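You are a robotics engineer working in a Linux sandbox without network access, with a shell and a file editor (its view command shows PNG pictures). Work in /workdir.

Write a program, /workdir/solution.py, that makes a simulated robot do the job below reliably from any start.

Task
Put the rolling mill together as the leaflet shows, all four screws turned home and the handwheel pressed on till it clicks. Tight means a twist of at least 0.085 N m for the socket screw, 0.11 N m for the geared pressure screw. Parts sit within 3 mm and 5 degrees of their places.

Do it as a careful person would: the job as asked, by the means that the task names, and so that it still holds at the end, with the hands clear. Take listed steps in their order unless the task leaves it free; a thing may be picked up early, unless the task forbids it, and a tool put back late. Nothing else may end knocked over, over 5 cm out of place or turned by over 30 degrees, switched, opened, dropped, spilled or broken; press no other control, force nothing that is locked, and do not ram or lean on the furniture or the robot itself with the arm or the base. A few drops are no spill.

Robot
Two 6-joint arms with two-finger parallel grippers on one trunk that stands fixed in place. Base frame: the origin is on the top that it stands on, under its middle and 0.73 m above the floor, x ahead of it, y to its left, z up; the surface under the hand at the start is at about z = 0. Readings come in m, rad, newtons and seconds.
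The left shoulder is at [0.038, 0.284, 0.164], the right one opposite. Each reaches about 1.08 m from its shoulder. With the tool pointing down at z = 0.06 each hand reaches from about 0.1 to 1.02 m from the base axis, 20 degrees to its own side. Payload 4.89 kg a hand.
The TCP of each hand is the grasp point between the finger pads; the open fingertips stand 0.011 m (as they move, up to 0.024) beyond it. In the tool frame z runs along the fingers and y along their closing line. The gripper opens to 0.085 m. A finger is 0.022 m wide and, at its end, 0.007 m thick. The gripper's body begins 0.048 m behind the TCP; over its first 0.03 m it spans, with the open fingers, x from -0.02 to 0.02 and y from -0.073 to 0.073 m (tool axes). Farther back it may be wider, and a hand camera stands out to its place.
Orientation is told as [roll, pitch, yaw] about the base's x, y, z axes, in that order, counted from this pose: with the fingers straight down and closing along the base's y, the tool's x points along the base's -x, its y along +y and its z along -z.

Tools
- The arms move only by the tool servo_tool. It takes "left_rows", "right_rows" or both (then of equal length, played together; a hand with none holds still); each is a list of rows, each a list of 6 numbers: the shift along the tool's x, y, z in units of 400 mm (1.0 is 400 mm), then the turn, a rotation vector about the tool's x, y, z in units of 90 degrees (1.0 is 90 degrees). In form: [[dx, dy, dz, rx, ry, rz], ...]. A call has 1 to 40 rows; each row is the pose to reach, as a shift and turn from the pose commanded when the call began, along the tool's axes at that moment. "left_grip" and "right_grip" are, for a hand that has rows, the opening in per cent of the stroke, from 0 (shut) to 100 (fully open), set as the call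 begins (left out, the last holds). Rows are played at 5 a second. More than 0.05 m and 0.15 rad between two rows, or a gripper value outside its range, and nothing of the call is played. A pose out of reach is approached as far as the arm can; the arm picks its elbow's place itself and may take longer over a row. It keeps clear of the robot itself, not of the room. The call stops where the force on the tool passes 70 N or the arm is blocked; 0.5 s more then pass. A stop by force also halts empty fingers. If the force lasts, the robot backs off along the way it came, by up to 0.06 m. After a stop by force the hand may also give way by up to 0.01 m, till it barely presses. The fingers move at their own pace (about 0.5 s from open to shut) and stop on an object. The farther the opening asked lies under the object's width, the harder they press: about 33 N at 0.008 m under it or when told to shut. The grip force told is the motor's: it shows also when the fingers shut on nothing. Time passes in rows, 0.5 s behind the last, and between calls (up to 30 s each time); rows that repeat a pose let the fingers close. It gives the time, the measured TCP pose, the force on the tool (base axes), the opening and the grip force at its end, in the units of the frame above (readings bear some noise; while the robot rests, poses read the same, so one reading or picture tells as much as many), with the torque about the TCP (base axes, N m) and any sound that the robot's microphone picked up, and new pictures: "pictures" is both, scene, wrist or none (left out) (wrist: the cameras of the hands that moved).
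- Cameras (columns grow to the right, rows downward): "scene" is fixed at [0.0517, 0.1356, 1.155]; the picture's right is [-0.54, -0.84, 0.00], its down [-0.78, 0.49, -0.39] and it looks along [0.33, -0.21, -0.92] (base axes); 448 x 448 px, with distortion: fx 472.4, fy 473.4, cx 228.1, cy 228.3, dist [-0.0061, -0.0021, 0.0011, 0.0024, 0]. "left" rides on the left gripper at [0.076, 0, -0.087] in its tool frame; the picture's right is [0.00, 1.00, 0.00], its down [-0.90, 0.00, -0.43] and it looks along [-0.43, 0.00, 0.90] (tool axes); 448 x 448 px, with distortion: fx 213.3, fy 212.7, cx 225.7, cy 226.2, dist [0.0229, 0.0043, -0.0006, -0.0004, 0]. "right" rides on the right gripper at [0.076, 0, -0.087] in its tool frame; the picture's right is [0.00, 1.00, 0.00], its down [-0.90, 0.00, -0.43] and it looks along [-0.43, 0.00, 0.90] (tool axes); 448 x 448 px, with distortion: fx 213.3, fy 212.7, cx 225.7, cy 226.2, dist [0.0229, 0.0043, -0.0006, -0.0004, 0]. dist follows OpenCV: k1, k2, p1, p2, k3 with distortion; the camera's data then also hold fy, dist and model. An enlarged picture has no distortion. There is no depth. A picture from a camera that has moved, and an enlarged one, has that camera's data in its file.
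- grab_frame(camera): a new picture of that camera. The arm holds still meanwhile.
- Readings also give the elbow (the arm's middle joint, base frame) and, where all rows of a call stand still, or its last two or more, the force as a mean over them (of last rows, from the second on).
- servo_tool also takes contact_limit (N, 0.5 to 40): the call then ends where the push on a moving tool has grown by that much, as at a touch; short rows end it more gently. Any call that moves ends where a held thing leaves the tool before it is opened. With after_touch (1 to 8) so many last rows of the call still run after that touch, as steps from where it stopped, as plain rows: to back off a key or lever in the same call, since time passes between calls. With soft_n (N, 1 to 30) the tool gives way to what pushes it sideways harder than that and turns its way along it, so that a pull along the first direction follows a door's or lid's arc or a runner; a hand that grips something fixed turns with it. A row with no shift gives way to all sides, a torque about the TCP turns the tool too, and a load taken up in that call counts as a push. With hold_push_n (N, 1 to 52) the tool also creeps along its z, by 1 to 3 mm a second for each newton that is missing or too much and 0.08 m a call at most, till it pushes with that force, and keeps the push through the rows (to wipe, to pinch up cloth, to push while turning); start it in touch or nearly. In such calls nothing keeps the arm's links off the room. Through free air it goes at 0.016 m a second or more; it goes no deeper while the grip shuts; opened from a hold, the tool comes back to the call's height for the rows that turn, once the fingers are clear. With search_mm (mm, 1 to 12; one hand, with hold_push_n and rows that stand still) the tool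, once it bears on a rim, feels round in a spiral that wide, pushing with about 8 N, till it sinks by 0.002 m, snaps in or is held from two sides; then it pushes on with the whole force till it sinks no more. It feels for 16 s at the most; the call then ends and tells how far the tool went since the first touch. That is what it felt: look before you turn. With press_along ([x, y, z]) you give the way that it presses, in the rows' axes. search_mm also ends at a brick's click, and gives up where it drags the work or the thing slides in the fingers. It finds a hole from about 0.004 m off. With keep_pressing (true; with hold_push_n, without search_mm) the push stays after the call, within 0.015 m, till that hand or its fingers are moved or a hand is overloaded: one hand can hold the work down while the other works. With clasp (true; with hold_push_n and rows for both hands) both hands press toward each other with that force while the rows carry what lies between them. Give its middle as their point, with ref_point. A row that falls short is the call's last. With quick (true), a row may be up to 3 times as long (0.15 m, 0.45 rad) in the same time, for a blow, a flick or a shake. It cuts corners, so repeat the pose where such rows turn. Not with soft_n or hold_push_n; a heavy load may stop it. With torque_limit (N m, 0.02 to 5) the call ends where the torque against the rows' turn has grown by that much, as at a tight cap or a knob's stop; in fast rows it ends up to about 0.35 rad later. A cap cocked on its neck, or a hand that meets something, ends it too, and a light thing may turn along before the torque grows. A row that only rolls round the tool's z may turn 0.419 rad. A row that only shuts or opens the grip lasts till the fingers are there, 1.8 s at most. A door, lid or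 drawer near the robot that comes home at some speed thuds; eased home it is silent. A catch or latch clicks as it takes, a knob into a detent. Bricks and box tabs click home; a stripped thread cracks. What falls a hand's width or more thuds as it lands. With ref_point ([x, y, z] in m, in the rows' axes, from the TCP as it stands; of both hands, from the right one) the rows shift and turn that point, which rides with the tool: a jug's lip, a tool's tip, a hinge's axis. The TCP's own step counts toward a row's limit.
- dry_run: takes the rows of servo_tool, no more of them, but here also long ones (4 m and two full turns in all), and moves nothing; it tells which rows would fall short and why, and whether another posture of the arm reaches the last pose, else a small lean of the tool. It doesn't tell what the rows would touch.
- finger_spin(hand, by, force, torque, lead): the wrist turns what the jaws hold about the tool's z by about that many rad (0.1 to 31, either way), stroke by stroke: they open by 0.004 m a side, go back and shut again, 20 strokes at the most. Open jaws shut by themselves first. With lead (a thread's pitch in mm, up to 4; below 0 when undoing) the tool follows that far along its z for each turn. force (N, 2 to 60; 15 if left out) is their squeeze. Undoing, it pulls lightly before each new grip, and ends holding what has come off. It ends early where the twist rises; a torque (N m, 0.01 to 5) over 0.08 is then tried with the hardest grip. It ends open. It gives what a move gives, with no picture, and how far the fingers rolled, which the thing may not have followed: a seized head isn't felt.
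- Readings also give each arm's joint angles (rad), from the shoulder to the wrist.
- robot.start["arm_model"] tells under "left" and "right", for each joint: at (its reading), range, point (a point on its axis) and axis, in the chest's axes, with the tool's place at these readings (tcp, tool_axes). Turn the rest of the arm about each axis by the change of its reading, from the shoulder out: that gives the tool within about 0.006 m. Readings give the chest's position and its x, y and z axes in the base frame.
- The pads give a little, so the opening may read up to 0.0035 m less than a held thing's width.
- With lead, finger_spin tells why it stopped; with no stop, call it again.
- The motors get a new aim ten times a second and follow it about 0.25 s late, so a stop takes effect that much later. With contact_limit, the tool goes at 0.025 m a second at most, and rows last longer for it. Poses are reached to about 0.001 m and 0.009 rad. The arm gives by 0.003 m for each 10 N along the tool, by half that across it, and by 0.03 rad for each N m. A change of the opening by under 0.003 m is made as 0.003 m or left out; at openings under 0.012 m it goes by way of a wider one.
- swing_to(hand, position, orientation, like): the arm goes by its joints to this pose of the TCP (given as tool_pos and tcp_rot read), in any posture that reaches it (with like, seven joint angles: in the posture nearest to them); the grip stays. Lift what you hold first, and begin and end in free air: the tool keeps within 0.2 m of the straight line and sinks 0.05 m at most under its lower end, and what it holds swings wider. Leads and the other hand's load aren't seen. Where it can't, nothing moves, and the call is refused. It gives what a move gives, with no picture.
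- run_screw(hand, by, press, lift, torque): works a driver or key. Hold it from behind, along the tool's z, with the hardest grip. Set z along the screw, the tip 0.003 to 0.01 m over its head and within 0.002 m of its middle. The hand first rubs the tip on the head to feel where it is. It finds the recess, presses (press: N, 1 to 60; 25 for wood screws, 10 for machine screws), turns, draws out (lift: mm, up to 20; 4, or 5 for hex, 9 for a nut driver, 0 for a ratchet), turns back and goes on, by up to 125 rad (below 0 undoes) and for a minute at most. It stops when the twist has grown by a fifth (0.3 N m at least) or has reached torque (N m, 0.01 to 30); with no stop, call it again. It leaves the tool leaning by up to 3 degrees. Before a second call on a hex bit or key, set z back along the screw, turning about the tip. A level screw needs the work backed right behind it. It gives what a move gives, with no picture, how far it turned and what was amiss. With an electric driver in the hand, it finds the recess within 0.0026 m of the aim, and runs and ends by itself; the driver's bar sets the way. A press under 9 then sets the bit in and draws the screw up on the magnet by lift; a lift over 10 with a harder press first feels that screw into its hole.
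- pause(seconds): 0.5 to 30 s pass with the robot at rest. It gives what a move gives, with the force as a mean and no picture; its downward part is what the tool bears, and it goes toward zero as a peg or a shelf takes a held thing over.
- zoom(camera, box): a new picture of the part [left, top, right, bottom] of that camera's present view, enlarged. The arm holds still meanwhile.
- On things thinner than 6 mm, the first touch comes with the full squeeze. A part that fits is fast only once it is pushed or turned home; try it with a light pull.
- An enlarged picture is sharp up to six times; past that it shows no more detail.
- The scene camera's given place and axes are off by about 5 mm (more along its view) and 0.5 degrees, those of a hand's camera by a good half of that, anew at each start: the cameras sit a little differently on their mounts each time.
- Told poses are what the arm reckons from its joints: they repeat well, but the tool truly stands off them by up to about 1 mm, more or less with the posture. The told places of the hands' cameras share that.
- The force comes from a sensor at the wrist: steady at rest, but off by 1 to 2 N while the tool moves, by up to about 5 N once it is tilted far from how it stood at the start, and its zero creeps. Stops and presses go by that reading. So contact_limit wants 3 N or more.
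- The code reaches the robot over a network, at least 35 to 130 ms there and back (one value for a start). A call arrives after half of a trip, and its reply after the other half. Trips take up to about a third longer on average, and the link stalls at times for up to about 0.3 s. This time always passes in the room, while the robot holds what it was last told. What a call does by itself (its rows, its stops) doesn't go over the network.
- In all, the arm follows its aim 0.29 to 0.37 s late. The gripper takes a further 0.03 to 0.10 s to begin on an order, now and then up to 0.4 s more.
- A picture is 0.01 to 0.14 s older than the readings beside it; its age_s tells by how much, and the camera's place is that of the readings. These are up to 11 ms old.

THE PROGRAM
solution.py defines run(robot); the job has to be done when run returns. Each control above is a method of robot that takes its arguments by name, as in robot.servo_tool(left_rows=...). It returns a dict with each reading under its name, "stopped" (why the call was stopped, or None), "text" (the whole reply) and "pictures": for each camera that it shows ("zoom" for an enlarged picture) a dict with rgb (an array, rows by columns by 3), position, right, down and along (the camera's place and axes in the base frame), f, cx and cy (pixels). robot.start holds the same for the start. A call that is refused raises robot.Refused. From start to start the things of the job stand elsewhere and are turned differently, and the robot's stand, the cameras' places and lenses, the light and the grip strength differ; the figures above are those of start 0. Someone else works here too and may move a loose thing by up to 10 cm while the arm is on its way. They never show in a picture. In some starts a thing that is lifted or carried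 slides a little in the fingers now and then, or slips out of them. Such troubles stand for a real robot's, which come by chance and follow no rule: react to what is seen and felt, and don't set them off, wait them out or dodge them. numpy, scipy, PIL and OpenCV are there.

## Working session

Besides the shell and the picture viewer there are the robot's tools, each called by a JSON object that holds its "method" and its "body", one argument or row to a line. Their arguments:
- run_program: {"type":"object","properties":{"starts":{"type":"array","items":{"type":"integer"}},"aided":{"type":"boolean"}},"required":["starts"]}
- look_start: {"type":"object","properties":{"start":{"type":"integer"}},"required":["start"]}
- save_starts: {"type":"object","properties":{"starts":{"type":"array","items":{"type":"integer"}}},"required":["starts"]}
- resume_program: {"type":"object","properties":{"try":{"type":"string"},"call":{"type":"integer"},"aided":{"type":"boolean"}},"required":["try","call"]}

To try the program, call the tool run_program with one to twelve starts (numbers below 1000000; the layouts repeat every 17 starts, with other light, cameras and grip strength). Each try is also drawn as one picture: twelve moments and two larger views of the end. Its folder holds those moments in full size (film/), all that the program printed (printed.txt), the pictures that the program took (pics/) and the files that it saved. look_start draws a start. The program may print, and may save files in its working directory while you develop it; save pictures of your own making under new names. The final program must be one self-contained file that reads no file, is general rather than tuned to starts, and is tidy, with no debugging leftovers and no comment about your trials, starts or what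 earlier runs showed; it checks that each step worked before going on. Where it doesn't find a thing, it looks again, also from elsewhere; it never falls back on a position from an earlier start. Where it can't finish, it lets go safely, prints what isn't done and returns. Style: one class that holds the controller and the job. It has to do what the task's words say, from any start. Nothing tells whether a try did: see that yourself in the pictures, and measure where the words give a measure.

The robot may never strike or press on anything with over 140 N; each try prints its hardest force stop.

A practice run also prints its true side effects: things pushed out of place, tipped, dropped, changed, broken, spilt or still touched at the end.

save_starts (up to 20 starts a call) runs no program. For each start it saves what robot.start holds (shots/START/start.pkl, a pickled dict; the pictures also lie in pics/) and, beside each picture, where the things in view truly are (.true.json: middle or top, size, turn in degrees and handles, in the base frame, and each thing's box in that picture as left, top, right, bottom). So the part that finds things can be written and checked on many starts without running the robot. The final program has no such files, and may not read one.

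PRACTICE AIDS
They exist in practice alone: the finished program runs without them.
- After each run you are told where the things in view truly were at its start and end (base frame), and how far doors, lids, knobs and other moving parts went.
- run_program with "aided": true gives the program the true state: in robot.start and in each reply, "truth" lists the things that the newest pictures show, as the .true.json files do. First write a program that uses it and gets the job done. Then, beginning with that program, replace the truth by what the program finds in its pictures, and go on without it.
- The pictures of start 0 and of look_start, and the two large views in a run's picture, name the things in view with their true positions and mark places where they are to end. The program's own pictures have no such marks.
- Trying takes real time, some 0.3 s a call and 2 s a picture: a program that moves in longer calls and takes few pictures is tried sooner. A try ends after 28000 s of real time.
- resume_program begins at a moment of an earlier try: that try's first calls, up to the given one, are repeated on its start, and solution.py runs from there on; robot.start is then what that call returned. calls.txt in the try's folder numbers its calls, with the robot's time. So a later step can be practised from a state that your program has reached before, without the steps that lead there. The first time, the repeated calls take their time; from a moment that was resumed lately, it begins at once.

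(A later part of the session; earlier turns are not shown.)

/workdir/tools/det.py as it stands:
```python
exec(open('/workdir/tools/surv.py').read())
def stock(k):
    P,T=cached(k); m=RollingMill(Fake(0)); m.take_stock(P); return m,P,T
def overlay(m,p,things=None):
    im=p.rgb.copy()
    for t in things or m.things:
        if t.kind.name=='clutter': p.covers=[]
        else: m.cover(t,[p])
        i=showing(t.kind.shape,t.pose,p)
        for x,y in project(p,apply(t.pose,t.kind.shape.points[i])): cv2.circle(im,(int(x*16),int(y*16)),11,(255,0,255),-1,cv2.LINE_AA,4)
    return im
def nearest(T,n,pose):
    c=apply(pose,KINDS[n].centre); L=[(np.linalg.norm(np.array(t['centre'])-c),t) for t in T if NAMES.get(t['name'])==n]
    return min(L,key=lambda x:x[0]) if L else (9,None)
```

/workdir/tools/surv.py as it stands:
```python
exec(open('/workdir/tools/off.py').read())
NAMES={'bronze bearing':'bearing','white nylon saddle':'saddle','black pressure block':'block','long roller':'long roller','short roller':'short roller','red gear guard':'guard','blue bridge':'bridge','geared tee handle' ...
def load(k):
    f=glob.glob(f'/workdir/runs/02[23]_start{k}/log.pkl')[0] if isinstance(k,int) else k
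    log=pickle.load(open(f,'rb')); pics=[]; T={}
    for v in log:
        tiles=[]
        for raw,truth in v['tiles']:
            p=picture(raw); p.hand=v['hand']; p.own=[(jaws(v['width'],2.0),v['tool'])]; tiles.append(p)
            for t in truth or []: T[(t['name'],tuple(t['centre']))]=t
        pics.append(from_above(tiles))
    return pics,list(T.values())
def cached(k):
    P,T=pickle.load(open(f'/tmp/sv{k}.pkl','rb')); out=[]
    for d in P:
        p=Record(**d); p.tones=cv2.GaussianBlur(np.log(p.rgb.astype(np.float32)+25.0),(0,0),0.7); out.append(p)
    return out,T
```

```bash
cd /workdir && cat src/70_handle.py
```

```text
    # ------------------------------------------------------------ choosing a grasp

    def pickings(self, world, hand, part_kind, pose, grasp):
        """The best way to take a part at this pose with this grasp, or None."""
        now, pose, options = joints(hand, self.tool(hand)), levelled(part_kind, pose), []
        for symmetry in part_kind.symmetries:
            tool = pose @ symmetry @ grasp.pose
            q = joints(hand, tool, 0.1) if tool[2, 2] < -0.3 else None
            if q is not None and joints(hand, tool @ shift(z=-STAND_OFF), 0.1) is not None:
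                cost = grasp.cost + 3 * (1 + tool[2, 2]) + 0.1 * np.abs(q - now).max() + 4 * max(0.0, q[2] - 2.45)
                options.append((cost, tool))
        best = None
        for cost, tool in sorted(options, key=lambda o: o[0]):
            if best and best.cost <= cost:
                break
            if apply(tool, gripper(grasp.width).points)[:, 2].min() < 0.9 * MM \
                    or any(apart(tool, bad) < 0.02 for bad in self.barred[hand]):
                continue
            path = [tool @ shift(z=-d) for d in (0.0, 0.015, 0.04, 0.07, STAND_OFF)] + [shift(z=0.04) @ tool]
            for spare in (20, 12, 7):
                opening = min(grasp.width + spare, 85)
                room = self.clearance(world, hand, tool, opening, enough=0.008)
                if room > 0.8 * MM:
                    room = min([room, self.clearance(world, hand, tool, grasp.width, enough=0.008)]
                               + [self.clearance(world, hand, p, opening, enough=0.008) for p in path[1:]])
                total = cost + 0.03 * (20 - spare) + 3 * (1 - room / 0.008) ** 2
                if room > 0.8 * MM and (not best or total < best.cost):
                    best = Record(cost=total, hand=hand, grasp=grasp, tool=tool, opening=opening, put=None)
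                if room > 0.006:
                    break
        return best

    def placings(self, world, hand, part_kind, seat, grasp):
        """The best way to bring a part held with this grasp to its seat, or None."""
        best, way = None, self.way_in(part_kind)
        for symmetry in part_kind.symmetries:
            tool = self.frame.pose @ seat @ symmetry @ grasp.pose
            q = joints(hand, tool, 0.15)
            if tool[2, 2] > -0.2 or q is None:
                continue
            cost = 2 * (1 + tool[2, 2]) - tool[2, 0] + 0.05 * abs(q[5]) + 0.3 * abs(q[4] - PI / 2) \
                + 0.3 * max(0.0, q[3] - 2.5) + 4 * max(0.0, q[2] - 2.45)
            if best and best.cost <= cost:
                continue
            short, opening = self.lowest(world, hand, tool, way, grasp.width, part_kind), grasp.width + 7
            if short is None:
                continue
            path = [shift(*way * d * MM) @ tool for d in np.linspace(short, part_kind.free + 15, 5)]
            path += [path[-1] @ shift(z=-0.05)] + [path[0] @ shift(z=-d) for d in (0.03, 0.07) if part_kind.name == "wheel"]
            room = min(self.clearance(world, hand, p, opening, enough=0.008) for p in path[1:])
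            cost += 0.05 * short + (1 - room / 0.008) ** 2
            if room > 1.2 * MM and (not best or cost < best.cost):
                best = Record(cost=cost, tool=tool, short=short)
        return best

    def lowest(self, world, hand, tool, way, width, part_kind):
        """How many mm short of the seat the hand has to stop to keep clear of the mill, or None."""
        first = part_kind.thread.start if part_kind.thread else 0.0
        for short in np.arange(first, max(first, part_kind.drop) + 0.1, 1.0):
            pose = shift(*way * short * MM) @ tool
            if all(self.clearance(world, hand, pose, w, enough=0.003) > 1.5 * MM for w in (width, width + 7)):
                return short
        return None

    def way_in(self, part_kind):
        """The direction from a part's seat back to where it comes from."""
        return self.frame.pose[:3, :3] @ (-Y if part_kind.name == "wheel" else Z)

    def plan(self, part, seat, hands=HANDS, pose=None):
        """The best hand and grasp that take the part straight to its seat, or None."""
        world, best = self.scenery(part), None
        for hand, grasp in itertools.product(hands, [g for g in part.kind.grasps if g.mounts]):
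            pick = self.pickings(world, hand, part.kind, part.pose if pose is None else pose, grasp)
            if pick and (not best or pick.cost < best.cost):
                pick.place = self.placings(world, hand, part.kind, seat, grasp)
                if pick.place:
                    pick.cost += pick.place.cost + 1.5 * (self.cameras[hand].frame is None)
                    best = pick if not best or pick.cost < best.cost else best
        return best

    def detour(self, part, seat, hands=HANDS):
        """The best hand and grasp that take the part to a free place where it is easier to get at, or None."""
        world, picks = self.scenery(part), []
        for grasp, hand in itertools.product(part.kind.grasps, hands):
            if len(picks) > 11 and grasp.cost > picks[11].cost:
                break
            pick = self.pickings(world, hand, part.kind, part.pose, grasp)
            picks = sorted(picks + [pick] * bool(pick), key=lambda p: p.cost)
        return self.way_station(part, seat, picks) if picks else None

    def way_station(self, part, seat, picks):
        """The first of the picks that can set the part down where it can be taken on from; that place is noted in it."""
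        world, part_kind = self.scenery(part), part.kind
        for rest, spot, yaw in itertools.product(part_kind.rests, self.free_spots(part), np.arange(8) * PI / 4):
            pose = shift(*spot) @ turn("z", yaw) @ rest
            pose = shift(*(spot - apply(pose, part_kind.centre)) * [1, 1, 0]) @ pose
            for pick in picks:
                pick.put = self.pickings(world, pick.hand, part_kind, pose, pick.grasp)
                if pick.put and pick.put.cost < pick.cost + 2:
                    if rest is part_kind.rests[0] and not self.plan(part, seat, pose=pose):
                        break
                    return pick
        return None

    def free_spots(self, part, count=3):
        """Places on the bare table near the frame with room all round, the best first."""
        grid = np.array([(x, y, self.frame.pose[2, 3]) for x in np.arange(0.2, 0.62, 0.02)
                         for y in self.frame.pose[1, 3] + np.arange(-0.36, 0.37, 0.02)])
        world = self.scenery(part)
        room = np.min([distances(world, grid + h * Z).min(0) - spread for h, spread in ((0, 0), (0.12, 0.03))]
                      + [[cv2.pointPolygonTest(np.float32(self.outline), spot[:2], True) for spot in grid]], axis=0)
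        merit = np.minimum(room - part.kind.radius, 0.06) - 0.05 * norm(grid - self.frame.pose[:3, 3], axis=1)
        spots = []
        for spot in grid[np.argsort(-merit)][:150]:
            if all(norm(spot - s) > 0.07 for s in spots):
                spots.append(spot)
        return spots[:count]

    # ------------------------------------------------------------ taking and putting

    def in_sight(self, part, tool):
        """The share of the part that a hand's camera would see from this pose of the tool."""
        eye = Record(pose=shift(*apply(tool, CAMERA)), own=[])
        self.cover(part, [eye])
        points = apply(part.pose, part.kind.bulk.points[::len(part.kind.bulk.points) // 40 + 1]) + 0.002 * Z
        covered = [hidden(solids, apply(inv(pose), points), apply(inv(pose), eye.pose[:3, 3])) for solids, pose in eye.covers]
        return 1 - np.any(covered, axis=0).mean()

    def side_view(self, hand, part, others):
        """A close picture of the part from another side than from the other poses of the tool."""
        def direction(tool):
            ray = apply(tool, CAMERA) - middle(part)
            return ray / norm(ray)

        near, options = joints(hand, others[-1] if others else self.tool(hand)), []
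        for distance, yaw, tilt in itertools.product((0.2, 0.27, 0.35), np.arange(12) * PI / 6, (0.0, 0.3, 0.6, 0.85)):
            view = viewpoint(middle(part), distance + part.kind.radius / 2, yaw, tilt)
            q = joints(hand, view, 0.1)
            if q is not None:
                parallax = min([norm(direction(view) - direction(other)) for other in others] + [0.45])
                options.append((0.3 * norm(q - near) + 8 * (distance - parallax) + 5 * (1 - self.in_sight(part, view)), view))
        world = self.scenery()
        for _, view in sorted(options, key=lambda o: o[0]):
            if self.clearance(world, hand, view, self.width(hand)) > 0.015 and self.travel(hand, view):
                return self.portrait(hand, part, 0.015)
        raise RuntimeError(f"no close view of the {part.kind.name}")

    def examine(self, hand, part, pics):
        """Fits a loose part to close pictures; tells whether they show it there."""
        starts = phases(part.kind)
        if part.kind.name == "socket screw":
            part.pose, centre = levelled(part.kind, part.pose), shift(*part.kind.centre)
            starts = [centre @ turn("x", flip) @ turn("y", tilt) @ inv(centre) for flip in (0, PI) for tilt in (0, -0.4, 0.4)]
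        part.pose, score = self.match(part, pics, [0.005, 0.005, 0.003, 0.1, 0.1, 0.15], (24, 12, 6, 3), starts=starts)
        part.source = None
        flat = settled(part.kind, part.pose, self.cameras[hand].frame[2, 3])
        if flat is not None:
            part.pose = flat
            part.pose, score = self.match(part, pics, [0.002, 0.002, 0, 0, 0, 0.03], (6, 3))
        if self.in_sight(part, pics[-1].own[0][1]) > 0.8:
            part.pose, score = self.match(part, pics[-1:], [0.002, 0.002, 0, 0, 0, 0.03], (6, 3))
        return score > 0.25

    def take(self, part, choose):
        """Looks at the part from close by and grips it in the way that choose finds; returns that choice."""
        pics, chosen = [], choose(HANDS)
        for _ in range(10):
            hand = chosen.hand if chosen else pics[0].hand if pics else HANDS[int(middle(part)[1] < 0)]
            if self.cameras[hand].frame is None:
                self.calibrate(hand)
            pics = [pic for pic in pics if pic.hand == hand]
            over = [chosen.tool @ shift(z=-STAND_OFF)] if chosen else []
            if len(pics) > 1 and (not chosen or apart(self.tool(hand), over[0]) < 0.04):
                break
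            if chosen and abs(self.width(hand) - chosen.opening) > 3:
                self.fingers(hand, chosen.opening)
            over = [pose for pose in over if self.in_sight(part, pose) > 0.8]
            while len(pics) + len(over) < 2:
                pics.append(self.side_view(hand, part, [pic.own[0][1] for pic in pics] + over))
            if chosen:
                if not self.travel(hand, chosen.tool @ shift(z=-STAND_OFF), [chosen.tool, shift(z=0.04) @ chosen.tool]):
                    self.barred[hand].append(chosen.tool)
                    chosen = choose(HANDS)
                    continue
                pics.append(self.portrait(hand, part))
            if not self.examine(hand, part, pics):
                part.state = "lost"
                raise RuntimeError(f"the {part.kind.name} is not where it was")
            chosen = choose([hand]) or choose(HANDS)
        else:
            chosen = None
        if chosen:
            self.grip(part, chosen)
        return chosen

    def grip(self, part, chosen):
        hand, tool, width = chosen.hand, chosen.tool, chosen.grasp.width
        if abs(self.width(hand) - chosen.opening) > 3:
            self.fingers(hand, chosen.opening)
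        self.glide(hand, tool @ shift(z=-0.06))
        arrived = self.glide(hand, tool @ shift(z=-0.004), 6)
        if arrived:
            self.glide(hand, tool, 6, 0.002)
            self.fingers(hand, 0)
        if not arrived or not -4.5 < self.width(hand) - width < 3:
            self.fingers(hand, chosen.opening)
            self.glide(hand, self.tool(hand) @ shift(z=-STAND_OFF))
            part.state = "lost"
            raise RuntimeError(f"the fingers missed the {part.kind.name}")
        slip = untwist(inv(self.tool(hand)) @ tool) * [1, 0, 1, 0, 1, 0]
        self.held = Record(hand=hand, part=part, grasp=chosen.grasp, width=self.width(hand), nominal=inv(tool) @ part.pose,
                           grip=twist(slip) @ inv(tool) @ part.pose)
        self.glide(hand, shift(z=0.04) @ tool, stride=0.01)

    def let_go(self, hand, spare=7):
        held, self.held = self.held, None
        self.fingers(hand, held.width + spare + 1.5)

    def put_down(self, hand, tool):
        """Sets the held part on the table."""
        part = self.held.part
        tool = tool @ self.held.nominal @ inv(self.held.grip)
        if not self.travel(hand, shift(z=0.04) @ tool, [tool]):
            raise RuntimeError(f"no way to put the {part.kind.name} down")
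        self.glide(hand, shift(z=0.003) @ tool, 5)
        self.glide(hand, shift(z=-0.002) @ tool, 3, 0.001)
        self.let_go(hand, 14)
        self.glide(hand, self.aims[hand] @ shift(z=-0.06), stride=0.01)

    def insert(self, part, seat, chosen):
        """Brings the held part to its seat, or as near to it as the fingers can; tells how many mm it falls short of that."""
        hand, part_kind = chosen.hand, part.kind
        way = self.way_in(part_kind)
        self.set_frame(self.cameras[hand].frame)
        place = self.placings(self.scenery(), hand, part_kind, seat, chosen.grasp)
        if place is None:
            raise RuntimeError(f"no room at the seat of the {part_kind.name}")
        part.seat = inv(self.frame.pose) @ place.tool @ self.held.nominal

        def tool_at(distance):
            return shift(*way * distance * MM) @ self.frame.pose @ part.seat @ inv(self.held.grip)

        def left():
            return (self.tool(hand) - tool_at(place.short))[:3, 3] @ way / MM

        if not self.travel(hand, tool_at(part_kind.free + 15), [tool_at(place.short)]):
            raise RuntimeError(f"no way to the seat of the {part_kind.name}")
        for _ in range(3):
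            self.aim(hand)
            self.glide(hand, tool_at(part_kind.free + 8))
            self.glide(hand, tool_at(part_kind.entry + 2.5), 6)
            if not self.glide(hand, tool_at(part_kind.entry - 5), 5, 0.001):
                self.play(hand, [self.aims[hand]] * 3, hold_push_n=8, search_mm=3,
                          press_along=(-way @ self.aims[hand][:3, :3]).tolist())
            aside = untwist(inv(tool_at(place.short + left())) @ self.tool(hand))[:3] * (left() < part_kind.entry - place.short)
            if self.glide(hand, tool_at(min(place.short + 3, place.short + left())) @ shift(*aside * (norm(aside) > MM)), 8):
                touches = place.short == 0 or part_kind.drop == 0
                self.glide(hand, shift(*-way * (left() + 2.5 * touches) * MM) @ self.aims[hand], 5, 0.001)
            if left() < 2.5:
                return left()
            self.glide(hand, shift(*way * (part_kind.free + 15 - place.short - left()) * MM) @ self.aims[hand], 20)
        raise RuntimeError(f"the {part_kind.name} does not go in")
```

```bash
cd /workdir && cat src/75_drive.py src/80_job.py; cat tools/dev.py; cat tools/mock.py; cat tools/off.py; cat tools/plan2.sh tools/mock2.sh lg.sh; ls tools
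```

```text
    # ------------------------------------------------------------ turning screws

    def stroke_range(self, hand, tool, width, screw):
        """The pose that begins the longest clear turn of the hand about the tool's z, and how long that is."""
        world, step, best = self.scenery(screw), 0.2, (0.0, None)
        poses = [tool @ turn("z", k * step) for k in range(64)]
        wrists = [joints(hand, pose, 0.25) for pose in poses]
        clear = [q is not None and self.clearance(world, hand, pose, width, enough=0.002) > 0.8 * MM
                 for pose, q in zip(poses[:32], wrists)]
        for first in range(32):
            last = first
            while clear[first] and last - first < 25 and clear[(last + 1) % 32] and wrists[last + 1] is not None \
                    and abs(wrists[last + 1][5] - wrists[last][5]) < 2 * step:
                last += 1
            best = max(best, ((last - first) * step, poses[first]), key=lambda b: b[0])
        return best[1], best[0]

    def roll(self, hand, angle, step, **options):
        """Turns the hand about the tool's z; tells whether it got through without a stop."""
        count = int(abs(angle) / step) + 1
        return self.play(hand, [self.aims[hand] @ turn("z", angle * k / count) for k in range(1, count + 1)], **options)

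    def height_over_seat(self, hand, part):
        """How many mm short of its seat a picture shows the part, and how well it shows it at all."""
        self.set_frame(self.cameras[hand].frame)
        pic = self.snap(hand, middle(part), max(0.05, part.kind.radius + 0.01))
        self.set_frame(self.match(self.frame, [pic], [0.001, 0.001, 0.001, 0, 0, 0], (6, 3))[0])
        way, pic = self.way_in(part.kind), self.portrait(hand, part, 0.008)
        along = inv(part.pose)[:3, :3] @ way
        starts = [shift(*along * d * MM) @ spin for d in (0, 4, 9) for spin in phases(part.kind)]
        sigma = 0.0004 + 0.003 * np.abs(way)
        pose, score = self.match(part, [pic], [*sigma, 0.01, 0.01, 0.03], (12, 6, 3), starts=starts)
        return (apply(pose, part.kind.centre) - middle(part)) @ way / MM, score

    def drive(self, part):
        """Turns a screw that stands in its hole home with the fingers, stroke by stroke."""
        thread = part.kind.thread
        opening = thread.width + 6

        def over(height):
            point = apply(self.frame.pose @ part.seat, [0, 0, (thread.tips + fingertip(thread.width) + height) * MM])
            return upright(*point)

        ranges = {hand: self.stroke_range(hand, over(0), opening, part) for hand in HANDS}
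        hand = part.hand = max(HANDS, key=lambda h: ranges[h][1] + 1.5 * (h == part.hand))
        begin, span = ranges[hand]
        if span < 1:
            raise RuntimeError(f"no room to turn the {part.kind.name}")
        if self.cameras[hand].frame is None:
            self.calibrate(hand)
        turned = inv(over(0)) @ begin
        self.fingers(hand, opening)
        if not self.travel(hand, over(35) @ turned, [begin]):
            raise RuntimeError(f"no way to the {part.kind.name}")
        self.height_over_seat(hand, part)
        if not self.glide(hand, over(0) @ turned, 5):
            self.glide(hand, over(35) @ turned)
            raise RuntimeError(f"the fingers don't get round the {part.kind.name}")
        rolled = 0.0
        while rolled < 2 * PI * (thread.start + 4) / thread.pitch:
            self.fingers(hand, 0)
            if abs(self.width(hand) - thread.width) > 3:
                break
            free = self.roll(hand, span, 0.4, torque_limit=0.08)
            angle = (heading(begin) - heading(self.aims[hand]) + 0.5) % (2 * PI) - 0.5
            self.fingers(hand, opening)
            self.roll(hand, -angle, 0.4)
            rolled += max(angle, 1.0)
            if not free and self.tighten(hand, thread, opening):
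                break
        self.fingers(hand, opening)
        self.glide(hand, over(45) @ turned)

    def tighten(self, hand, thread, opening):
        """Gives a screw that has begun to bind its last, slow turn; tells whether it came to a stop."""
        self.fingers(hand, 0)
        before = heading(self.aims[hand])
        stopped = not self.roll(hand, 1.0, 0.04, torque_limit=thread.twist)
        if stopped:
            self.roll(hand, 0.25, 0.04, torque_limit=0.3)
        angle = wrap(before - heading(self.aims[hand]))
        self.fingers(hand, opening)
        if not stopped:
            self.roll(hand, -angle, 0.4)
        return stopped

    def press_wheel(self, wheel):
        """Pushes the handwheel's hub along its shaft with the fingertips, one on either side of the shaft."""
        world, way = self.scenery(wheel), self.way_in(wheel.kind)
        for hand, lean, roll in itertools.product((wheel.hand, *HANDS), (0.8, 0.6, 0.45), (PI / 2, -PI / 2)):
            tool = self.frame.pose @ turn("x", lean) @ turn("z", roll) @ DOWN
            upper_edge = tool[:3, :3] @ [11 * np.sign(tool[2, 0]), 0, fingertip(14)]
            tool[:3, 3] = wheel.pose[:3, 3] + (6 * way - upper_edge) * MM
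            start = shift(*way * 0.03) @ tool
            if min(self.clearance(world, hand, shift(*way * d) @ tool, 14) for d in (0.007, 0.03)) > 3 * MM:
                if self.cameras[hand].frame is None:
                    self.calibrate(hand)
                self.fingers(hand, 14)
                if self.travel(hand, start, [tool]):
                    self.glide(hand, shift(*-way * 0.003) @ tool, 4)
                    self.glide(hand, shift(*-way * 0.014) @ tool, 38, 0.001)
                    self.glide(hand, start)
                    wheel.hand = hand
                    return
        raise RuntimeError("no way to press the wheel")

    # ------------------------------------------------------------ the job

    def fetch(self, name, seat):
        """Takes a part of this kind in a grasp that can bring it to the seat, by way of a free place if need be."""
        for part in self.named(name, "lost"):
            self.search(part)
        if not self.named(name, "loose"):
            raise RuntimeError(f"no {name} was found")
        plans = [(self.plan(part, seat), part) for part in self.named(name, "loose")]
        part = min(plans, key=lambda plan: plan[0].cost if plan[0] else 99)[1]
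        for _ in range(3):
            chosen = self.take(part, lambda hands: self.plan(part, seat, hands) or self.detour(part, seat, hands))
            if chosen is None:
                break
            if chosen.put is None:
                return part, chosen
            self.put_down(chosen.hand, chosen.put.tool)
        raise RuntimeError(f"the fingers find no hold on the {name}")

    def mount(self, name, seat):
        """Brings a part of this kind to the seat and lets go of it there."""
        part, chosen = self.fetch(name, seat)
        hand = part.hand = chosen.hand
        self.insert(part, seat, chosen)
        self.let_go(hand)
        part.state = "mounted"
        self.set_frame(self.frame.pose)
        away = -self.aims[hand][:3, 2] if name == "wheel" else Z
        self.glide(hand, shift(*away * 0.03) @ self.aims[hand], 10)
        self.glide(hand, shift(*away * 0.04) @ self.aims[hand])
        return part

    def fasten(self, part):
        """Makes sure that a part sits on its seat, turning or pressing it home where it has to be."""
        name, hand = part.kind.name, part.hand
        self.height_over_seat(hand, part)
        if part.kind.thread:
            self.drive(part)
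            self.height_over_seat(part.hand, part)
        elif name == "wheel":
            self.press_wheel(part)
            self.height_over_seat(part.hand, part)
        elif name == "bridge":
            self.things = [t for t in self.things if t is not part]
            self.frame.kind = KINDS["bridged frame"]

    def recover(self, seat):
        """After a mishap: sets down what is held and lifts the hands clear."""
        for hand in HANDS:
            self.aims[hand] = self.tool(hand)
            if self.tool(hand)[2, 3] < 0.25:
                self.glide(hand, shift(z=0.03) @ self.aims[hand], 15)
        if self.held:
            held = self.held
            pick = self.way_station(held.part, seat, [Record(hand=held.hand, grasp=held.grasp, cost=4.0)])
            if pick:
                self.put_down(held.hand, pick.put.tool)

    def step(self, name, seat):
        """One step of the leaflet, tried again after a mishap."""
        part = trouble = None
        self.barred = {hand: [] for hand in HANDS}
        for _ in range(5):
            try:
                if trouble:
                    self.recover(seat)
                if part is None or part.state != "mounted":
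                    part = self.mount(name, seat)
                return self.fasten(part)
            except (RuntimeError, self.robot.Refused) as error:
                trouble = error
                self.report(trouble)
        raise RuntimeError(str(trouble))

    def report(self, trouble):
        print("trying again:", trouble)

    def withdraw(self):
        for hand in HANDS:
            self.travel(hand, min(PARKING[hand], key=lambda place: apart(self.tool(hand), place)))
"""development harness: logging, checkpoints, truth. Not part of the final program."""
import os,sys,pickle,time,json,traceback
import numpy as np, cv2
from PIL import Image
np.set_printoptions(precision=2,suppress=True,linewidth=200)
def attach(G):
    Base=G['RollingMill']; KINDS=G['KINDS']; untwist=G['untwist']; inv=np.linalg.inv; Record=G['Record']
    U=np.array([1000]*3+[180/np.pi]*3)
    def f6(P): return np.array2string(untwist(P)*U,precision=2,separator=' ')
    G['f6']=f6
    class Counted:
        def __init__(s,r,n=0): s._r=r; s.n=n; s.start=r.start; s.Refused=r.Refused
        def __getattr__(s,k):
            f=getattr(s._r,k)
            def g(**kw):
                s.n+=1; s.last=f(**kw); return s.last
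            return g
    class Pk(pickle.Pickler):
        def persistent_id(s,o):
            for k,v in KINDS.items():
                if o is v: return k
            if type(o) is Record and hasattr(o,'looks'): return ('pic',{k:v for k,v in vars(o).items() if k in('pose','f','centre','camera','hand')})
    class Up(pickle.Unpickler):
        def persistent_load(s,k): return KINDS[k] if isinstance(k,str) else Record(**k[1])
    class Dev(Base):
        verbose=True; nv=0
        def __init__(s,robot,resume=None):
            s.logf=open('log.txt','w',buffering=1); s.t0=time.time(); os.makedirs('v',exist_ok=True)
            if resume:
                s.__dict__.update(Up(open(resume,'rb')).load()); s.robot=Counted(robot,s.ncall); s.readings.update(robot.start)
            else: super().__init__(Counted(robot))
        def log(s,*a): print(f"[{s.robot.n} t{s.readings['t']:.0f} r{time.time()-s.t0:.0f}]",*a,file=s.logf)
        def checkpoint(s,name):
            s.ncall=s.robot.n
            d={k:v for k,v in s.__dict__.items() if k not in('robot','logf','t0')}
            d['readings']={k:v for k,v in s.readings.items() if k!='pictures'}
            Pk(open(f'ck_{name}.pkl','wb')).dump(d); s.log('CHECKPOINT',name)
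        def call(s,control,**kw):
            r=super().call(control,**kw)
            h=kw.get('hand') or ('left' if 'left_rows' in kw else 'right')
            if control!='servo_tool' or r['stopped'] or 'hold_push_n' in kw or 'sound' in r['text'] or h+'_grip' in kw:
                extra={k:v for k,v in r.items() if not k.startswith(('left','right','chest')) and k not in('text','pictures','t','truth') and not k.startswith(('stopped in','hardest','stops so')) and v}
                if 'as much as was asked' in str(r['stopped']): extra['stopped']='touch'
                s.log(' call',control,h,{k:v for k,v in kw.items() if 'rows' not in k and k!='hand'},'w%.1f'%s.width(h),'F',np.array(r[h+'_ft_force']),'T',np.array(r[h+'_torque']),extra)
            return r
        def glide(s,hand,goal,limit=None,stride=0.02):
            d=np.linalg.norm(s.tool(hand)[:3,3]-goal[:3,3])*1000
            ok=super().glide(hand,goal,limit,stride)
            if s.verbose: s.log(' glide %.1f'%d,limit,ok,'err',f6(inv(goal)@s.tool(hand)),'F',np.array(s.readings[hand+'_ft_force']))
            return ok
        def shortfall(s,hand,path):
            r=super().shortfall(hand,path)
            if r: s.log('  dry',hand,str(r)[:130])
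            return r
        def travel(s,hand,goal,then=()):
            ok=super().travel(hand,goal,then)
            if s.verbose or not ok: s.log(' travel',hand,goal[:3,3]*1000,ok,'err',f6(inv(goal)@s.tool(hand)) if ok else '')
            return ok
        def draw(s,thing,pose,pics,tag):
            ims=[]
            for pic in pics:
                if pic.free is not None: continue
                im=pic.rgb.copy(); sh=thing.kind.shape; i=G['showing'](sh,pose,pic)
                for x,y in G['project'](pic,G['apply'](pose,sh.points[i])): cv2.circle(im,(int(x*16),int(y*16)),14,(255,0,255),-1,cv2.LINE_AA,4)
                cv2.putText(im,f'{s.robot.n} {thing.kind.name} {tag}',(4,16),0,0.55,(255,255,0),1,cv2.LINE_AA); ims.append(im)
            s.nv+=1
            for k,im in enumerate(ims): Image.fromarray(im).save(f'v/{s.robot.n:04d}_{s.nv:03d}{"abcdefghij"[k%10]}.jpg',quality=90)
        def match(s,thing,pics,sigma,reaches=(12,6,3),axes=np.eye(3),starts=(np.eye(4),)):
            pose,score=super().match(thing,pics,sigma,reaches,axes,starts)
            A=np.eye(4); A[:3,:3]=axes; A[:3,3]=G['middle'](thing)
            s.log(' match',thing.kind.name,len(pics),'score %.2f'%score,'at',G['apply'](pose,thing.kind.centre)*1000,'moved',f6(inv(A)@pose@inv(thing.pose)@A))
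            s.draw(thing,pose,pics,'%.2f'%score)
            return pose,score
        def calibrate(s,hand):
            v,s.verbose=s.verbose,False
            pics=super().calibrate(hand); s.verbose=v
            s.log('calib',hand,len(pics),f6(s.cameras[hand].error),'frame',f6(s.frame.pose),np.array([G['agreement'](s.frame.kind.shape,s.frame.pose,[p]) for p in pics]))
            return pics
        def grip(s,part,c):
            s.log('grip',part.kind.name,c.hand,'cost %.2f'%c.cost,'open',c.opening,'tool z',c.tool[:3,2],'at',c.tool[:3,3]*1000)
            return super().grip(part,c)
        def insert(s,part,seat,c):
            r=super().insert(part,seat,c); s.log('inserted',part.kind.name,'left',r); return r
        def report(s,e):
            s.log('TROUBLE',e); s.troubles=getattr(s,'troubles',0)+1
            if not isinstance(e,RuntimeError): traceback.print_exc(file=s.logf)
        def height_over_seat(s,hand,part):
            r=super().height_over_seat(hand,part); s.log('height',part.kind.name,np.array(r)); return r
        def prepare(s,pics):
            pickle.dump([{k:v for k,v in vars(p).items() if k in('rgb','told','pose','f','centre','covers','free','camera','hand','own')} for p in pics],open(f'pics_{s.robot.n}.pkl','wb'))
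            return super().prepare(pics)
        def find(s,kd,pics,c,*a):
            f=super().find(kd,pics,c,*a); s.log('find',kd.name,[(round(float(t.score),2),*(G['middle'](t)*1000).round().astype(int).tolist()) for t in f[:c+1]]); return f
        def put_down(s,hand,tool):
            s.log('put down',tool[:3,3]*1000,'z',tool[:3,2]); return super().put_down(hand,tool)
        def roll(s,hand,angle,step,**o):
            a=G['heading'](s.tool(hand)); r=super().roll(hand,angle,step,**o)
            if angle>0: s.log(' roll %.2f'%angle,o,r,'went %.2f'%((a-G['heading'](s.tool(hand)))%6.283),'F',np.array(s.readings[hand+'_ft_force']),'Tz %.3f'%s.readings[hand+'_torque'][2])
            return r
    return Dev
def start0(m,G):
    at,turn,K,Record=G['at'],G['turn'],G['KINDS'],G['Record']; d=np.radians
    def add(n,x,y,z,yaw,state='loose',post=np.eye(4)):
        t=Record(kind=K[n],pose=at(x,y,z)@turn('z',yaw)@post,state=state); m.things.append(t); return t
    m.wall=0.73; m.frame=add('frame',378,-80,0,0,'fixed'); add('rest',313.5,156,0,0.05,'fixed'); add('board',462,-295.5,0,0.017,'fixed'); add('key',464,-438,0,0.017,'fixed')
    add('leaflet',542,-117.5,0,0,'fixed'); add('leaflet',560,560,0,0,'fixed')
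    for n,x,y,a in (('bearing',157,-10,-71),('bearing',642,243,86),('saddle',504,103,-78),('saddle',551,254,110),('block',248,7,166),('block',476,-30,-135)): add(n,x,y,0,d(a+90))
    add('long roller',277.5,154,31,0.05); add('short roller',349.5,158,31,0.05); add('guard',456,237,0,1.807); add('bridge',196,-94,0,1.324)
    add('geared screw',310,-74,0,0); add('geared screw',491,-154,0,0)
    add('tee',397,-439,6,d(-169+90)); add('socket screw',216,-162.5,3,d(-60),post=turn('y',1.47)); add('socket screw',384.5,-336,9,d(69.6),post=turn('y',1.47))
    add('wheel',462,-295.5,53,0.017)
    return add
_n=__name__; __name__='x'; exec(open('/workdir/tools/plantest.py').read())
import traceback
class Kin(Fake):
    def __init__(s,k):
        super().__init__(k); s.pose={h:PARKING[h][0] for h in HANDS}; s.w={h:85.0 for h in HANDS}; s.thing=0; s.t=0; s.strokes=0
    def reply(s,stopped=None):
        r=dict(stopped=stopped,text='',t=s.t)
        for h in HANDS:
            r[h+'_tool_pos']=s.pose[h][:3,3]; r[h+'_tcp_rot']=Rotation.from_matrix((s.pose[h]@DOWN)[:3,:3]).as_euler('xyz'); r[h+'_width']=s.w[h]*MM; r[h+'_ft_force']=[0,0,0]; r[h+'_torque']=[0,0,0]
        return r
    def servo_tool(s,**kw):
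        stop=None
        for h in HANDS:
            if h+'_rows' in kw:
                R=np.array([[0]*6]+kw[h+'_rows'])*ROW_UNITS; assert len(R)<=41; s.t+=0.2*len(R)+0.5
                for a,b in zip(R,R[1:]):
                    d=untwist(inv(twist(a))@twist(b)); assert norm(d[:3])<0.0501 and (norm(d[3:])<0.1501 or (norm(d[:5])<1e-4 and abs(d[5])<0.419)),d
                s.pose[h]=s.pose[h]@twist(R[-1])
                if h+'_grip' in kw: s.w[h]=kw[h+'_grip']*0.85 or s.thing
        if 'torque_limit' in kw:
            s.strokes+=1; stop='torque' if s.strokes>2 else None
        return s.reply(stop)
    def zoom(s,camera,box):
        P=s.pose[camera]@s.mount[camera]
        return dict(pictures=dict(zoom=dict(rgb=np.zeros((448,448,3),np.uint8),position=P[:3,3],right=P[:3,0],down=P[:3,1],along=P[:3,2],f=500.,cx=224.,cy=224.)))
class M(Dev):
    def match(s,thing,pics,*a,**k): s.cover(thing,pics); return thing.pose,0.7
    def calibrate(s,hand): s.cameras[hand].frame=s.frame.pose
    def grip(s,part,c): s.robot._r.thing=c.grasp.width; s.tags+=c.hand[0]+'*'*bool(c.put); return super().grip(part,c)
    def drive(s,part): s.robot._r.thing=part.kind.thread.width; s.robot._r.strokes=0; return super().drive(part)
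    def report(s,e): s.tags+=f'<{e}>'; raise KeyError
for k in map(int,sys.argv[1:]):
    m0,T=scene(k); os.makedirs(f'/tmp/off/{k}',exist_ok=True); os.chdir(f'/tmp/off/{k}'); r=Kin(k); m=M(r); r.mount={h:m.cameras[h].mount for h in HANDS}
    m.readings.update(r.reply()); m.aims=dict(r.pose); out=[]; t0=time.time()
    for a in('things','frame','wall','bare','outline'): setattr(m,a,getattr(m0,a))
    for name,seat in LEAFLET_ORDER:
        m.tags=''; m.log('STEP',name)
        try: m.step(name,seat)
        except KeyError:
            p=m.held.part if m.held else (m.named(name,'loose') or [None])[0]; m.held=None
            if p: m.tags+=str((middle(p)*1000).round().astype(int).tolist()); p.state,p.seat='mounted',seat; m.set_frame(m.frame.pose)
        out.append(name[:3]+':'+m.tags)
    m.withdraw(); print(k,'%.0fs'%(time.time()-t0),'t%.0f'%r.t,' '.join(out),flush=True)
import sys,os,pickle,time
sys.path.insert(0,'/workdir/tools'); os.makedirs('/tmp/off',exist_ok=True)
import glob
open('/tmp/all.py','w').write(''.join(open(f).read() for f in sorted(glob.glob('/workdir/src/[0-9]*.py'))))
exec(compile(open('/tmp/all.py').read(),'/tmp/all.py','exec'))
import dev
from dev import Image
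class Fake:
    Refused=ValueError
    def __init__(s,k=0): s.start=pickle.load(open(f'/workdir/shots/{k}/start.pkl','rb'))
    def dry_run(s,**kw): return {}
Dev=dev.attach(globals())
def new(k=0,resume=None):
    os.chdir('/tmp/off'); return Dev(Fake(k),resume)
export OMP_NUM_THREADS=1 OPENBLAS_NUM_THREADS=1 OPENCV_FOR_THREADS_NUM=1; A=(); B=(); i=0
for k in "$@"; do if ((i++%2)); then B+=($k); else A+=($k); fi; done
python /workdir/tools/plantest.py ${A[@]} > /tmp/o1 2>&1 & python /workdir/tools/plantest.py ${B[@]} > /tmp/o2 2>&1; wait; cat /tmp/o1 /tmp/o2 | sort -n -s
export OMP_NUM_THREADS=1 OPENBLAS_NUM_THREADS=1 OPENCV_FOR_THREADS_NUM=1; A=(); B=(); i=0
for k in "$@"; do if ((i++%2)); then B+=($k); else A+=($k); fi; done
python /workdir/tools/mock.py ${A[@]} > /tmp/o1 2>&1 & python /workdir/tools/mock.py ${B[@]} > /tmp/o2 2>&1; wait; cat /tmp/o1 /tmp/o2 | sort -n -s
#!/bin/bash
# condensed log of the newest run (or $1)
R=${1:-$(ls -d /workdir/runs/* | tail -1)}; grep -v -e "travel.*True" -e "glide.*None True" -e "glide.* 10 True" -e "glide.* 6 True" -e "_grip': [1-9]" -e "'stopped': 'touch'" -e CHECKPOINT $R/log.txt | cut -c1-${2:-200}
__pycache__
base0.py
cfg.json
crop.py
det.py
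det2.sh
dettest.py
dev.py
kin.py
meas.py
mock.py
mock2.sh
mont.py
off.py
plan2.sh
plantest.py
showlog.py
surv.py
why.py
```

```bash
cd /workdir && ls runs && cat tools/plantest.py && awk '/STEP 10/{p=1} p' runs/025_start25/log.txt | head -50 | cut -c1-330
```

```text
002_start13
003_start0
004_start0
005_start0
006_start1
006_start11
006_start2
006_start4
007_start0
008_start0
009_start0
010_start0
011_start0
012_start0
013_start0
014_start0
015_start0
016_start0
017_start0
018_start0
019_start0
020_start0
021_start0
022_start0
022_start1
022_start2
022_start3
022_start4
022_start5
022_start6
022_start7
022_start8
023_start10
023_start11
023_start12
023_start13
023_start14
023_start15
023_start16
023_start9
024_start17
024_start22
024_start25
024_start27
025_start17
025_start25
025_start27
026_start27
027_start18
027_start19
027_start20
027_start21
027_start23
027_start24
027_start26
027_start28
028_start18
028_start19
028_start20
028_start21
028_start23
028_start24
028_start26
028_start28
exec(open('/workdir/tools/det.py').read())
def scene(k):
    L,wall,bare,outline=pickle.load(open(f'/tmp/st{k}.pkl','rb')); T=pickle.load(open(f'/tmp/sv{k}.pkl','rb'))[1]
    m=RollingMill(Fake(k)); m.wall,m.bare,m.outline=wall,bare,outline
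    for n,p,st in L:
        if isinstance(n,tuple): m.add(clutter(*n),p,st); continue
        if n in NEEDED and nearest(T,n,p)[0]>0.02: continue
        m.add(KINDS[n],p,st)
    for t in T:
        n=NAMES.get(t['name'])
        if n in NEEDED and all(norm(middle(o)-t['centre'])>0.02 for o in m.named(n)):
            m.add(KINDS[n],shift(*t['centre'])@turn('z',np.radians(t['yaw']+90))@shift(*-KINDS[n].centre),'loose')
    m.frame=m.named('frame')[0]
    for h in HANDS: m.aims[h]=PARKING[h][0]
    m.cameras['right'].frame=m.frame.pose
    return m,T
if __name__=='__main__':
  for k in map(int,sys.argv[1:]):
    m,T=scene(k); out=[]; t0=time.time()
    for name,seat in LEAFLET_ORDER:
        plans=[(m.plan(p,seat),p) for p in m.named(name,'loose')]
        c,part=min(plans,key=lambda p:p[0].cost if p[0] else 99); tag=''
        if c is None:
            c=m.detour(part,seat); tag='*'
        out.append(name[:3]+tag+(f'{c.hand[0]}{c.cost:.1f}' if c else f' NONE{(middle(part)*1000).round().astype(int).tolist()}'))
        if c: m.cameras[c.hand].frame=m.frame.pose
        part.state,part.seat='mounted',seat; m.set_frame(m.frame.pose)
    print(k,'%.0fs'%(time.time()-t0),' '.join(out),flush=True)
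[368 t417 r657] STEP 10 socket screw
[369 t426 r673]  call servo_tool left {'left_grip': 55.294117647058826} w47.5 F [ 0.6 -0.5  0.3] T [ 0.07  0.08 -0.02] {}
[371 t430 r677]  travel right [ 380. -600.  450.] True err [ 1.   -0.1   0.4  -0.11  0.   -0.11]
[373 t432 r680]  travel left [ 451.74 -330.61  141.35] True err [-0.26  0.14 -0.02 -0.25 -0.06  0.07]
[376 t436 r685]  travel left [ 459.   -334.86  130.99] True err [ 0.36  0.62 -0.21 -0.09  0.21 -0.39]
[377 t436 r686]  match socket screw 2 score 0.19 at [ 459.8  -333.92   14.21] moved [ 0.72  0.93  3.78  0.31 -2.19  2.31]
[377 t436 r686]  match socket screw 1 score 0.20 at [ 459.86 -333.85   14.21] moved [ 0.07  0.07  0.   -0.    0.    0.14]
[377 t436 r686] TROUBLE the socket screw is not where it was
[378 t438 r689]  glide 30.0 15 True err [ 0.01 -0.32  0.3  -0.11  0.   -0.  ] F [ 0.6 -0.1 -0.4]
[380 t444 r695] TROUBLE the left arm was stopped on its way
[382 t446 r697]  travel left [380. 600. 450.] True err [ 0.6   0.   -0.8   0.4  -0.06  0.23]
[384 t448 r699]  travel right [ 499.86 -433.85  450.  ] True err [-0.24  0.15 -0.5   0.23  0.23 -0.  ]
[392 t450 r706]  travel right [ 499.86 -233.85  450.  ] True err [-0.34  0.25  0.    0.29  0.    0.  ]
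[398 t450 r713] find socket screw [(0.64, 458, -331, 14), (0.35, 742, -278, 5), (0.33, 274, 74, 11)]
[399 t456 r721]  call servo_tool left {'left_grip': 25.88235294117647} w21.7 F [ 0.5 -0.3  0.5] T [0.06 0.07 0.  ] {}
[401 t459 r724]  travel right [ 380. -600.  450.] True err [ 0.1  -0.7   0.6  -0.11  0.   -0.11]
[404 t466 r733]  travel left [ 473.04 -304.59  141.79] True err [-0.23  0.52 -0.98  0.32  0.17  0.18]
[407 t468 r736]  travel left [ 418.94 -340.95  134.17] True err [-0.18  0.13 -0.41  0.15 -0.19 -0.11]
[408 t468 r737]  match socket screw 2 score 0.57 at [ 458.25 -329.02    8.84] moved [ 0.52  2.07 -5.37 -2.45  3.99 -0.72]
[408 t468 r737]  match socket screw 2 score 0.46 at [ 458.15 -329.18   10.84] moved [-0.1  -0.16  0.    0.    0.   -0.42]
[408 t468 r737]  match socket screw 1 score 0.56 at [ 458.06 -329.1    10.84] moved [-0.09  0.08  0.   -0.    0.    0.15]
[409 t473 r745]  call servo_tool left {'left_grip': 55.294117647058826} w47.5 F [ 0.7 -0.3  1.2] T [0.04 0.12 0.01] {}
[411 t477 r749]  travel left [ 457.99 -329.12  131.4 ] True err [0.17 0.25 0.5  0.14 0.   0.03]
[412 t477 r751]  match socket screw 3 score 0.49 at [ 458.2  -329.25   10.45] moved [ 0.13 -0.15 -0.39  3.17  0.98 -0.25]
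[412 t477 r751]  match socket screw 3 score 0.48 at [ 458.15 -329.19   10.84] moved [-0.04  0.06  0.   -0.   -0.    0.11]
[412 t477 r751]  match socket screw 1 score 0.50 at [ 458.13 -329.22   10.84] moved [-0.02 -0.03  0.    0.    0.    0.47]
[412 t477 r755] grip socket screw left cost 2.61 open 47 tool z [ 0.  0. -1.] at [ 458.11 -329.22   31.4 ]
[413 t482 r758]  glide 39.5 None True err [ 0.21  0.08 -0.3   0.14 -0.11  0.18] F [1.  0.1 0.8]
[414 t485 r761]  glide 56.3 6 True err [ 0.09  0.12 -0.1   0.14 -0.11  0.18] F [0.4 0.1 0.6]
[415 t486 r762]  glide 4.1 6 True err [-0.08 -0.03  0.2   0.14 -0.11  0.18] F [0.1 0.  0.5]
[416 t488 r764]  call servo_tool left {'left_grip': 0.0} w25.8 F [0.1 0.  0.4] T [0.01 0.01 0.03] {}
[417 t489 r766]  glide 40.2 None True err [-0.44 -0.22 -0.3  -0.2   0.23 -0.28] F [-0.1  0.  -0.2]
[417 t489 r766] put down [239.97 -79.67  25.32] z [ 0.  0. -1.]
[419 t491 r769]  travel right [ 220. -820.  450.] True err [ 0.7  -0.1   0.9  -0.17 -0.11 -0.11]
[421 t495 r775]  travel left [239.97 -79.72  65.12] True err [-0.28  0.03  0.92 -0.14 -0.17 -0.1 ]
[422 t497 r779]  glide 36.1 5 True err [-0.08 -0.17 -0.28 -0.14 -0.06 -0.1 ] F [ 0.7 -0.4  0.3]
[423 t499 r782]  call servo_tool left {'contact_limit': 3} w25.8 F [ 0.5 -0.6  0.8] T [0.09 0.07 0.02] {'stopped': 'touch'}
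[423 t499 r782]  glide 5.3 3 False err [-0.28 -0.17 -1.98 -0.09 -0.06 -0.1 ] F [ 0.5 -0.6  0.8]
[424 t500 r783]  call servo_tool left {'left_grip': 48.588235294117645} w41.0 F [ 0.5 -0.4  0.2] T [0.06 0.06 0.02] {}
[425 t502 r785]  glide 59.9 None True err [ 0.06 -0.26 -0.1  -0.11 -0.15 -0.07] F [ 0.6 -0.1  0.1]
[426 t503 r787]  call servo_tool left {'left_grip': 35.294117647058826} w30.4 F [0.4 0.  0.2] T [-0.01  0.05 -0.01] {}
[429 t510 r793]  travel left [297.82 -46.51 117.58] True err [ 0.54 -0.27 -0.07 -0.31  0.06  0.26]
[432 t512 r797]  travel left [204.27 -80.03 126.09] True err [ 0.22 -0.27 -0.35 -0.02 -0.01 -0.13]
[433 t512 r798]  match socket screw 2 score 0.51 at [241.72 -79.8    4.25] moved [ 1.86  0.17 -0.5  -0.07  2.61  0.23]
[433 t512 r798]  match socket screw 2 score 0.47 at [241.83 -79.79   4.84] moved [ 0.11  0.01  0.   -0.   -0.    0.01]
[433 t512 r798]  match socket screw 1 score 0.56 at [242.26 -79.76   4.84] moved [0.43 0.03 0.   0.   0.   0.21]
[433 t512 r798] grip socket screw left cost 3.60 open 30 tool z [ 0.16  0.   -0.99] at [223.02 -79.94  27.56]
[434 t514 r800]  glide 40.7 None True err [-0.4  -0.57 -0.16  0.16 -0.1   0.3 ] F [ 0.2 -0.1  1.4]
[435 t517 r802]  glide 56.2 6 True err [ 0.09  0.05  0.1  -0.02 -0.04 -0.15] F [0.5 0.2 1.1]
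[436 t518 r803]  glide 3.9 6 True err [-0.22 -0.06  0.4  -0.02 -0.1  -0.15] F [-0.1  0.3  1.2]
```

View /workdir/start0/pics/000_scene.png

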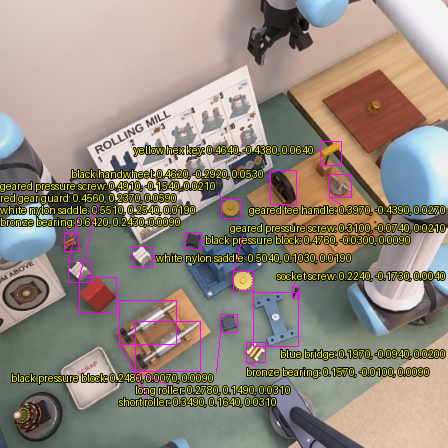

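```bash
cd /workdir && awk '/STEP 10/{p=1} p' runs/025_start25/log.txt | sed -n 51,80p | cut -c1-420; cat tools/det.py | head -40
```

```text
[437 t519 r805]  call servo_tool left {'left_grip': 0.0} w9.5 F [0.2 0.1 1.3] T [-0.01  0.04  0.  ] {}
[438 t521 r807]  glide 40.3 None True err [-0.07  0.34  0.07 -0.02 -0.04 -0.15] F [0.1 0.5 0.3]
[441 t527 r816]  travel left [371.46 -22.42 188.65] True err [ 0.37 -0.44 -0.72 -0.01  0.02  0.07]
[442 t527 r817]  match socket screw 1 score 0.47 at [353.39 -33.58 167.65] moved [ 0.11 -0.19  1.47  0.01  3.19  0.02]
[443 t527 r818]  match bridged frame 1 score 0.74 at [379.39 -64.23  83.8 ] moved [ 0.45  0.38 -0.14 -0.    0.    0.03]
[444 t528 r819]  glide 6.3 None True err [-0.13 -0.65  0.81 -0.25  0.   -0.15] F [-2.1 -0.9 -2.2]
[445 t529 r820]  glide 5.2 6 True err [-0.23  0.19 -0.13 -0.13  0.   -0.15] F [-2.4 -1.7 -1.8]
[446 t531 r823]  call servo_tool left {'contact_limit': 5} w9.1 F [-2.2 -1.1 -3.1] T [-0.05  0.2   0.14] {'stopped': 'touch'}
[446 t531 r823]  glide 7.3 5 False err [ 2.9   0.42 -1.16 -0.13  0.   -0.15] F [-2.2 -1.1 -3.1]
[447 t535 r829]  call servo_tool left {'hold_push_n': 8, 'search_mm': 3, 'press_along': [-0.9495051005503605, -0.0014329542174217763, 0.31374832377410444]} w0.0 F [-1.5  0.2 -2.6] T [0.   0.12 0.16] {'stopped': 'stopped in row 3 (left hand): the held thing left the tool; the commanded pose is now the measured one', 'the left tool went since the first touch': [0.0047, 0.0011, -0.001]}
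[447 t535 r829] TROUBLE the socket screw slipped out
[448 t537 r831]  glide 30.0 15 True err [ 0.4  -0.02  0.25  0.   -0.    0.02] F [-2.3 -0.3 -2.1]
[450 t541 r835]  travel left [380. 600. 450.] True err [ 0.7  -0.5  -0.3   0.11 -0.23  0.  ]
[453 t546 r840]  travel right [ 399.42 -130.58  450.  ] True err [-0.18 -0.02  0.9   0.23 -0.   -0.11]
[461 t550 r848]  travel right [ 380. -600.  450.] True err [ 0.2  -0.1   0.7  -0.11  0.   -0.11]
[463 t554 r852]  travel left [399.42  69.42 450.  ] True err [ 0.72 -0.62 -0.1  -0.11 -0.29 -0.  ]
[464 t555 r853]  call servo_tool left {'left_grip': 100.0} w85.1 F [0.8 0.  0.7] T [ 0.01  0.11 -0.01] {}
[470 t555 r859] find socket screw [(0.35, 267, 166, 11), (0.33, 241, 165, 11), (0.31, 223, 166, 11)]
[472 t560 r864]  travel left [380. 600. 450.] True err [ 0.    0.3   0.3   0.23 -0.29  0.  ]
[474 t562 r866]  travel right [ 500. -620.  450.] True err [-0.4  -0.4   0.5   0.    0.17 -0.11]
[482 t566 r873]  travel right [ 280. -850.  450.] True err [-0.2   1.2   0.6  -0.11  0.   -0.11]
[490 t569 r881]  travel right [ 330. -380.  450.] True err [-1.4   0.1   0.6   0.17  0.    0.  ]
[498 t572 r887]  travel right [250. -80. 450.] True err [-1.3   0.6  -0.1   0.29 -0.11 -0.11]
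[506 t575 r894]  travel right [ 500. -150.  450.] True err [ 1.   -0.9   0.1   0.    0.   -0.11]
[514 t580 r903]  travel right [ 380. -600.  450.] True err [ 1.5   0.1   1.4  -0.11  0.06 -0.11]
[516 t583 r906]  travel left [500. 200. 450.] True err [-0.1  -0.7   0.3  -0.11  0.11 -0.11]
[524 t585 r913]  travel left [300. 220. 450.] True err [ 0.    0.5   0.6   0.    0.   -0.11]
[530 t585 r925] find socket screw [(0.42, 744, 83, 5), (0.39, 742, -223, 5), (0.38, 742, -239, 5)]
[532 t597 r938]  travel left [663.57 129.94 259.43] True err [ 0.46 -1.25  0.24  0.21  0.17  0.17]
[535 t598 r940]  travel left [611.5  160.   228.46] True err [ 0.43  0.14  0.51 -0.18 -0.11 -0.07]
exec(open('/workdir/tools/surv.py').read())
def stock(k):
    P,T=cached(k); m=RollingMill(Fake(0)); m.take_stock(P); return m,P,T
def overlay(m,p,things=None):
    im=p.rgb.copy()
    for t in things or m.things:
        if t.kind.name=='clutter': p.covers=[]
        else: m.cover(t,[p])
        i=showing(t.kind.shape,t.pose,p)
        for x,y in project(p,apply(t.pose,t.kind.shape.points[i])): cv2.circle(im,(int(x*16),int(y*16)),11,(255,0,255),-1,cv2.LINE_AA,4)
    return im
def nearest(T,n,pose):
    c=apply(pose,KINDS[n].centre); L=[(np.linalg.norm(np.array(t['centre'])-c),t) for t in T if NAMES.get(t['name'])==n]
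    return min(L,key=lambda x:x[0]) if L else (9,None)
```

```bash
cd /workdir && for r in runs/011* runs/012* runs/02[01]* runs/024* runs/025*; do echo $r; grep -h -B1 -A4 "search_mm" $r/log.txt | cut -c1-200 | head -14; done 2>/dev/null | head -70; grep -c "inserted" runs/025*/log.txt
```

```text
runs/011_start0
runs/012_start0
runs/020_start0
runs/021_start0
runs/024_start17
runs/024_start22
runs/024_start25
runs/024_start27
runs/025_start17
runs/025_start25
[446 t531 r823]  glide 7.3 5 False err [ 2.9   0.42 -1.16 -0.13  0.   -0.15] F [-2.2 -1.1 -3.1]
[447 t535 r829]  call servo_tool left {'hold_push_n': 8, 'search_mm': 3, 'press_along': [-0.9495051005503605, -0.0014329542174217763, 0.31374832377410444]} w0.0 F [-1.5  0.2 -2.6] T [0.   0.12 0.16] {
[447 t535 r829] TROUBLE the socket screw slipped out
[448 t537 r831]  glide 30.0 15 True err [ 0.4  -0.02  0.25  0.   -0.    0.02] F [-2.3 -0.3 -2.1]
[450 t541 r835]  travel left [380. 600. 450.] True err [ 0.7  -0.5  -0.3   0.11 -0.23  0.  ]
[453 t546 r840]  travel right [ 399.42 -130.58  450.  ] True err [-0.18 -0.02  0.9   0.23 -0.   -0.11]
runs/025_start27
runs/025_start17/log.txt:1
runs/025_start25/log.txt:10
runs/025_start27/log.txt:9
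```

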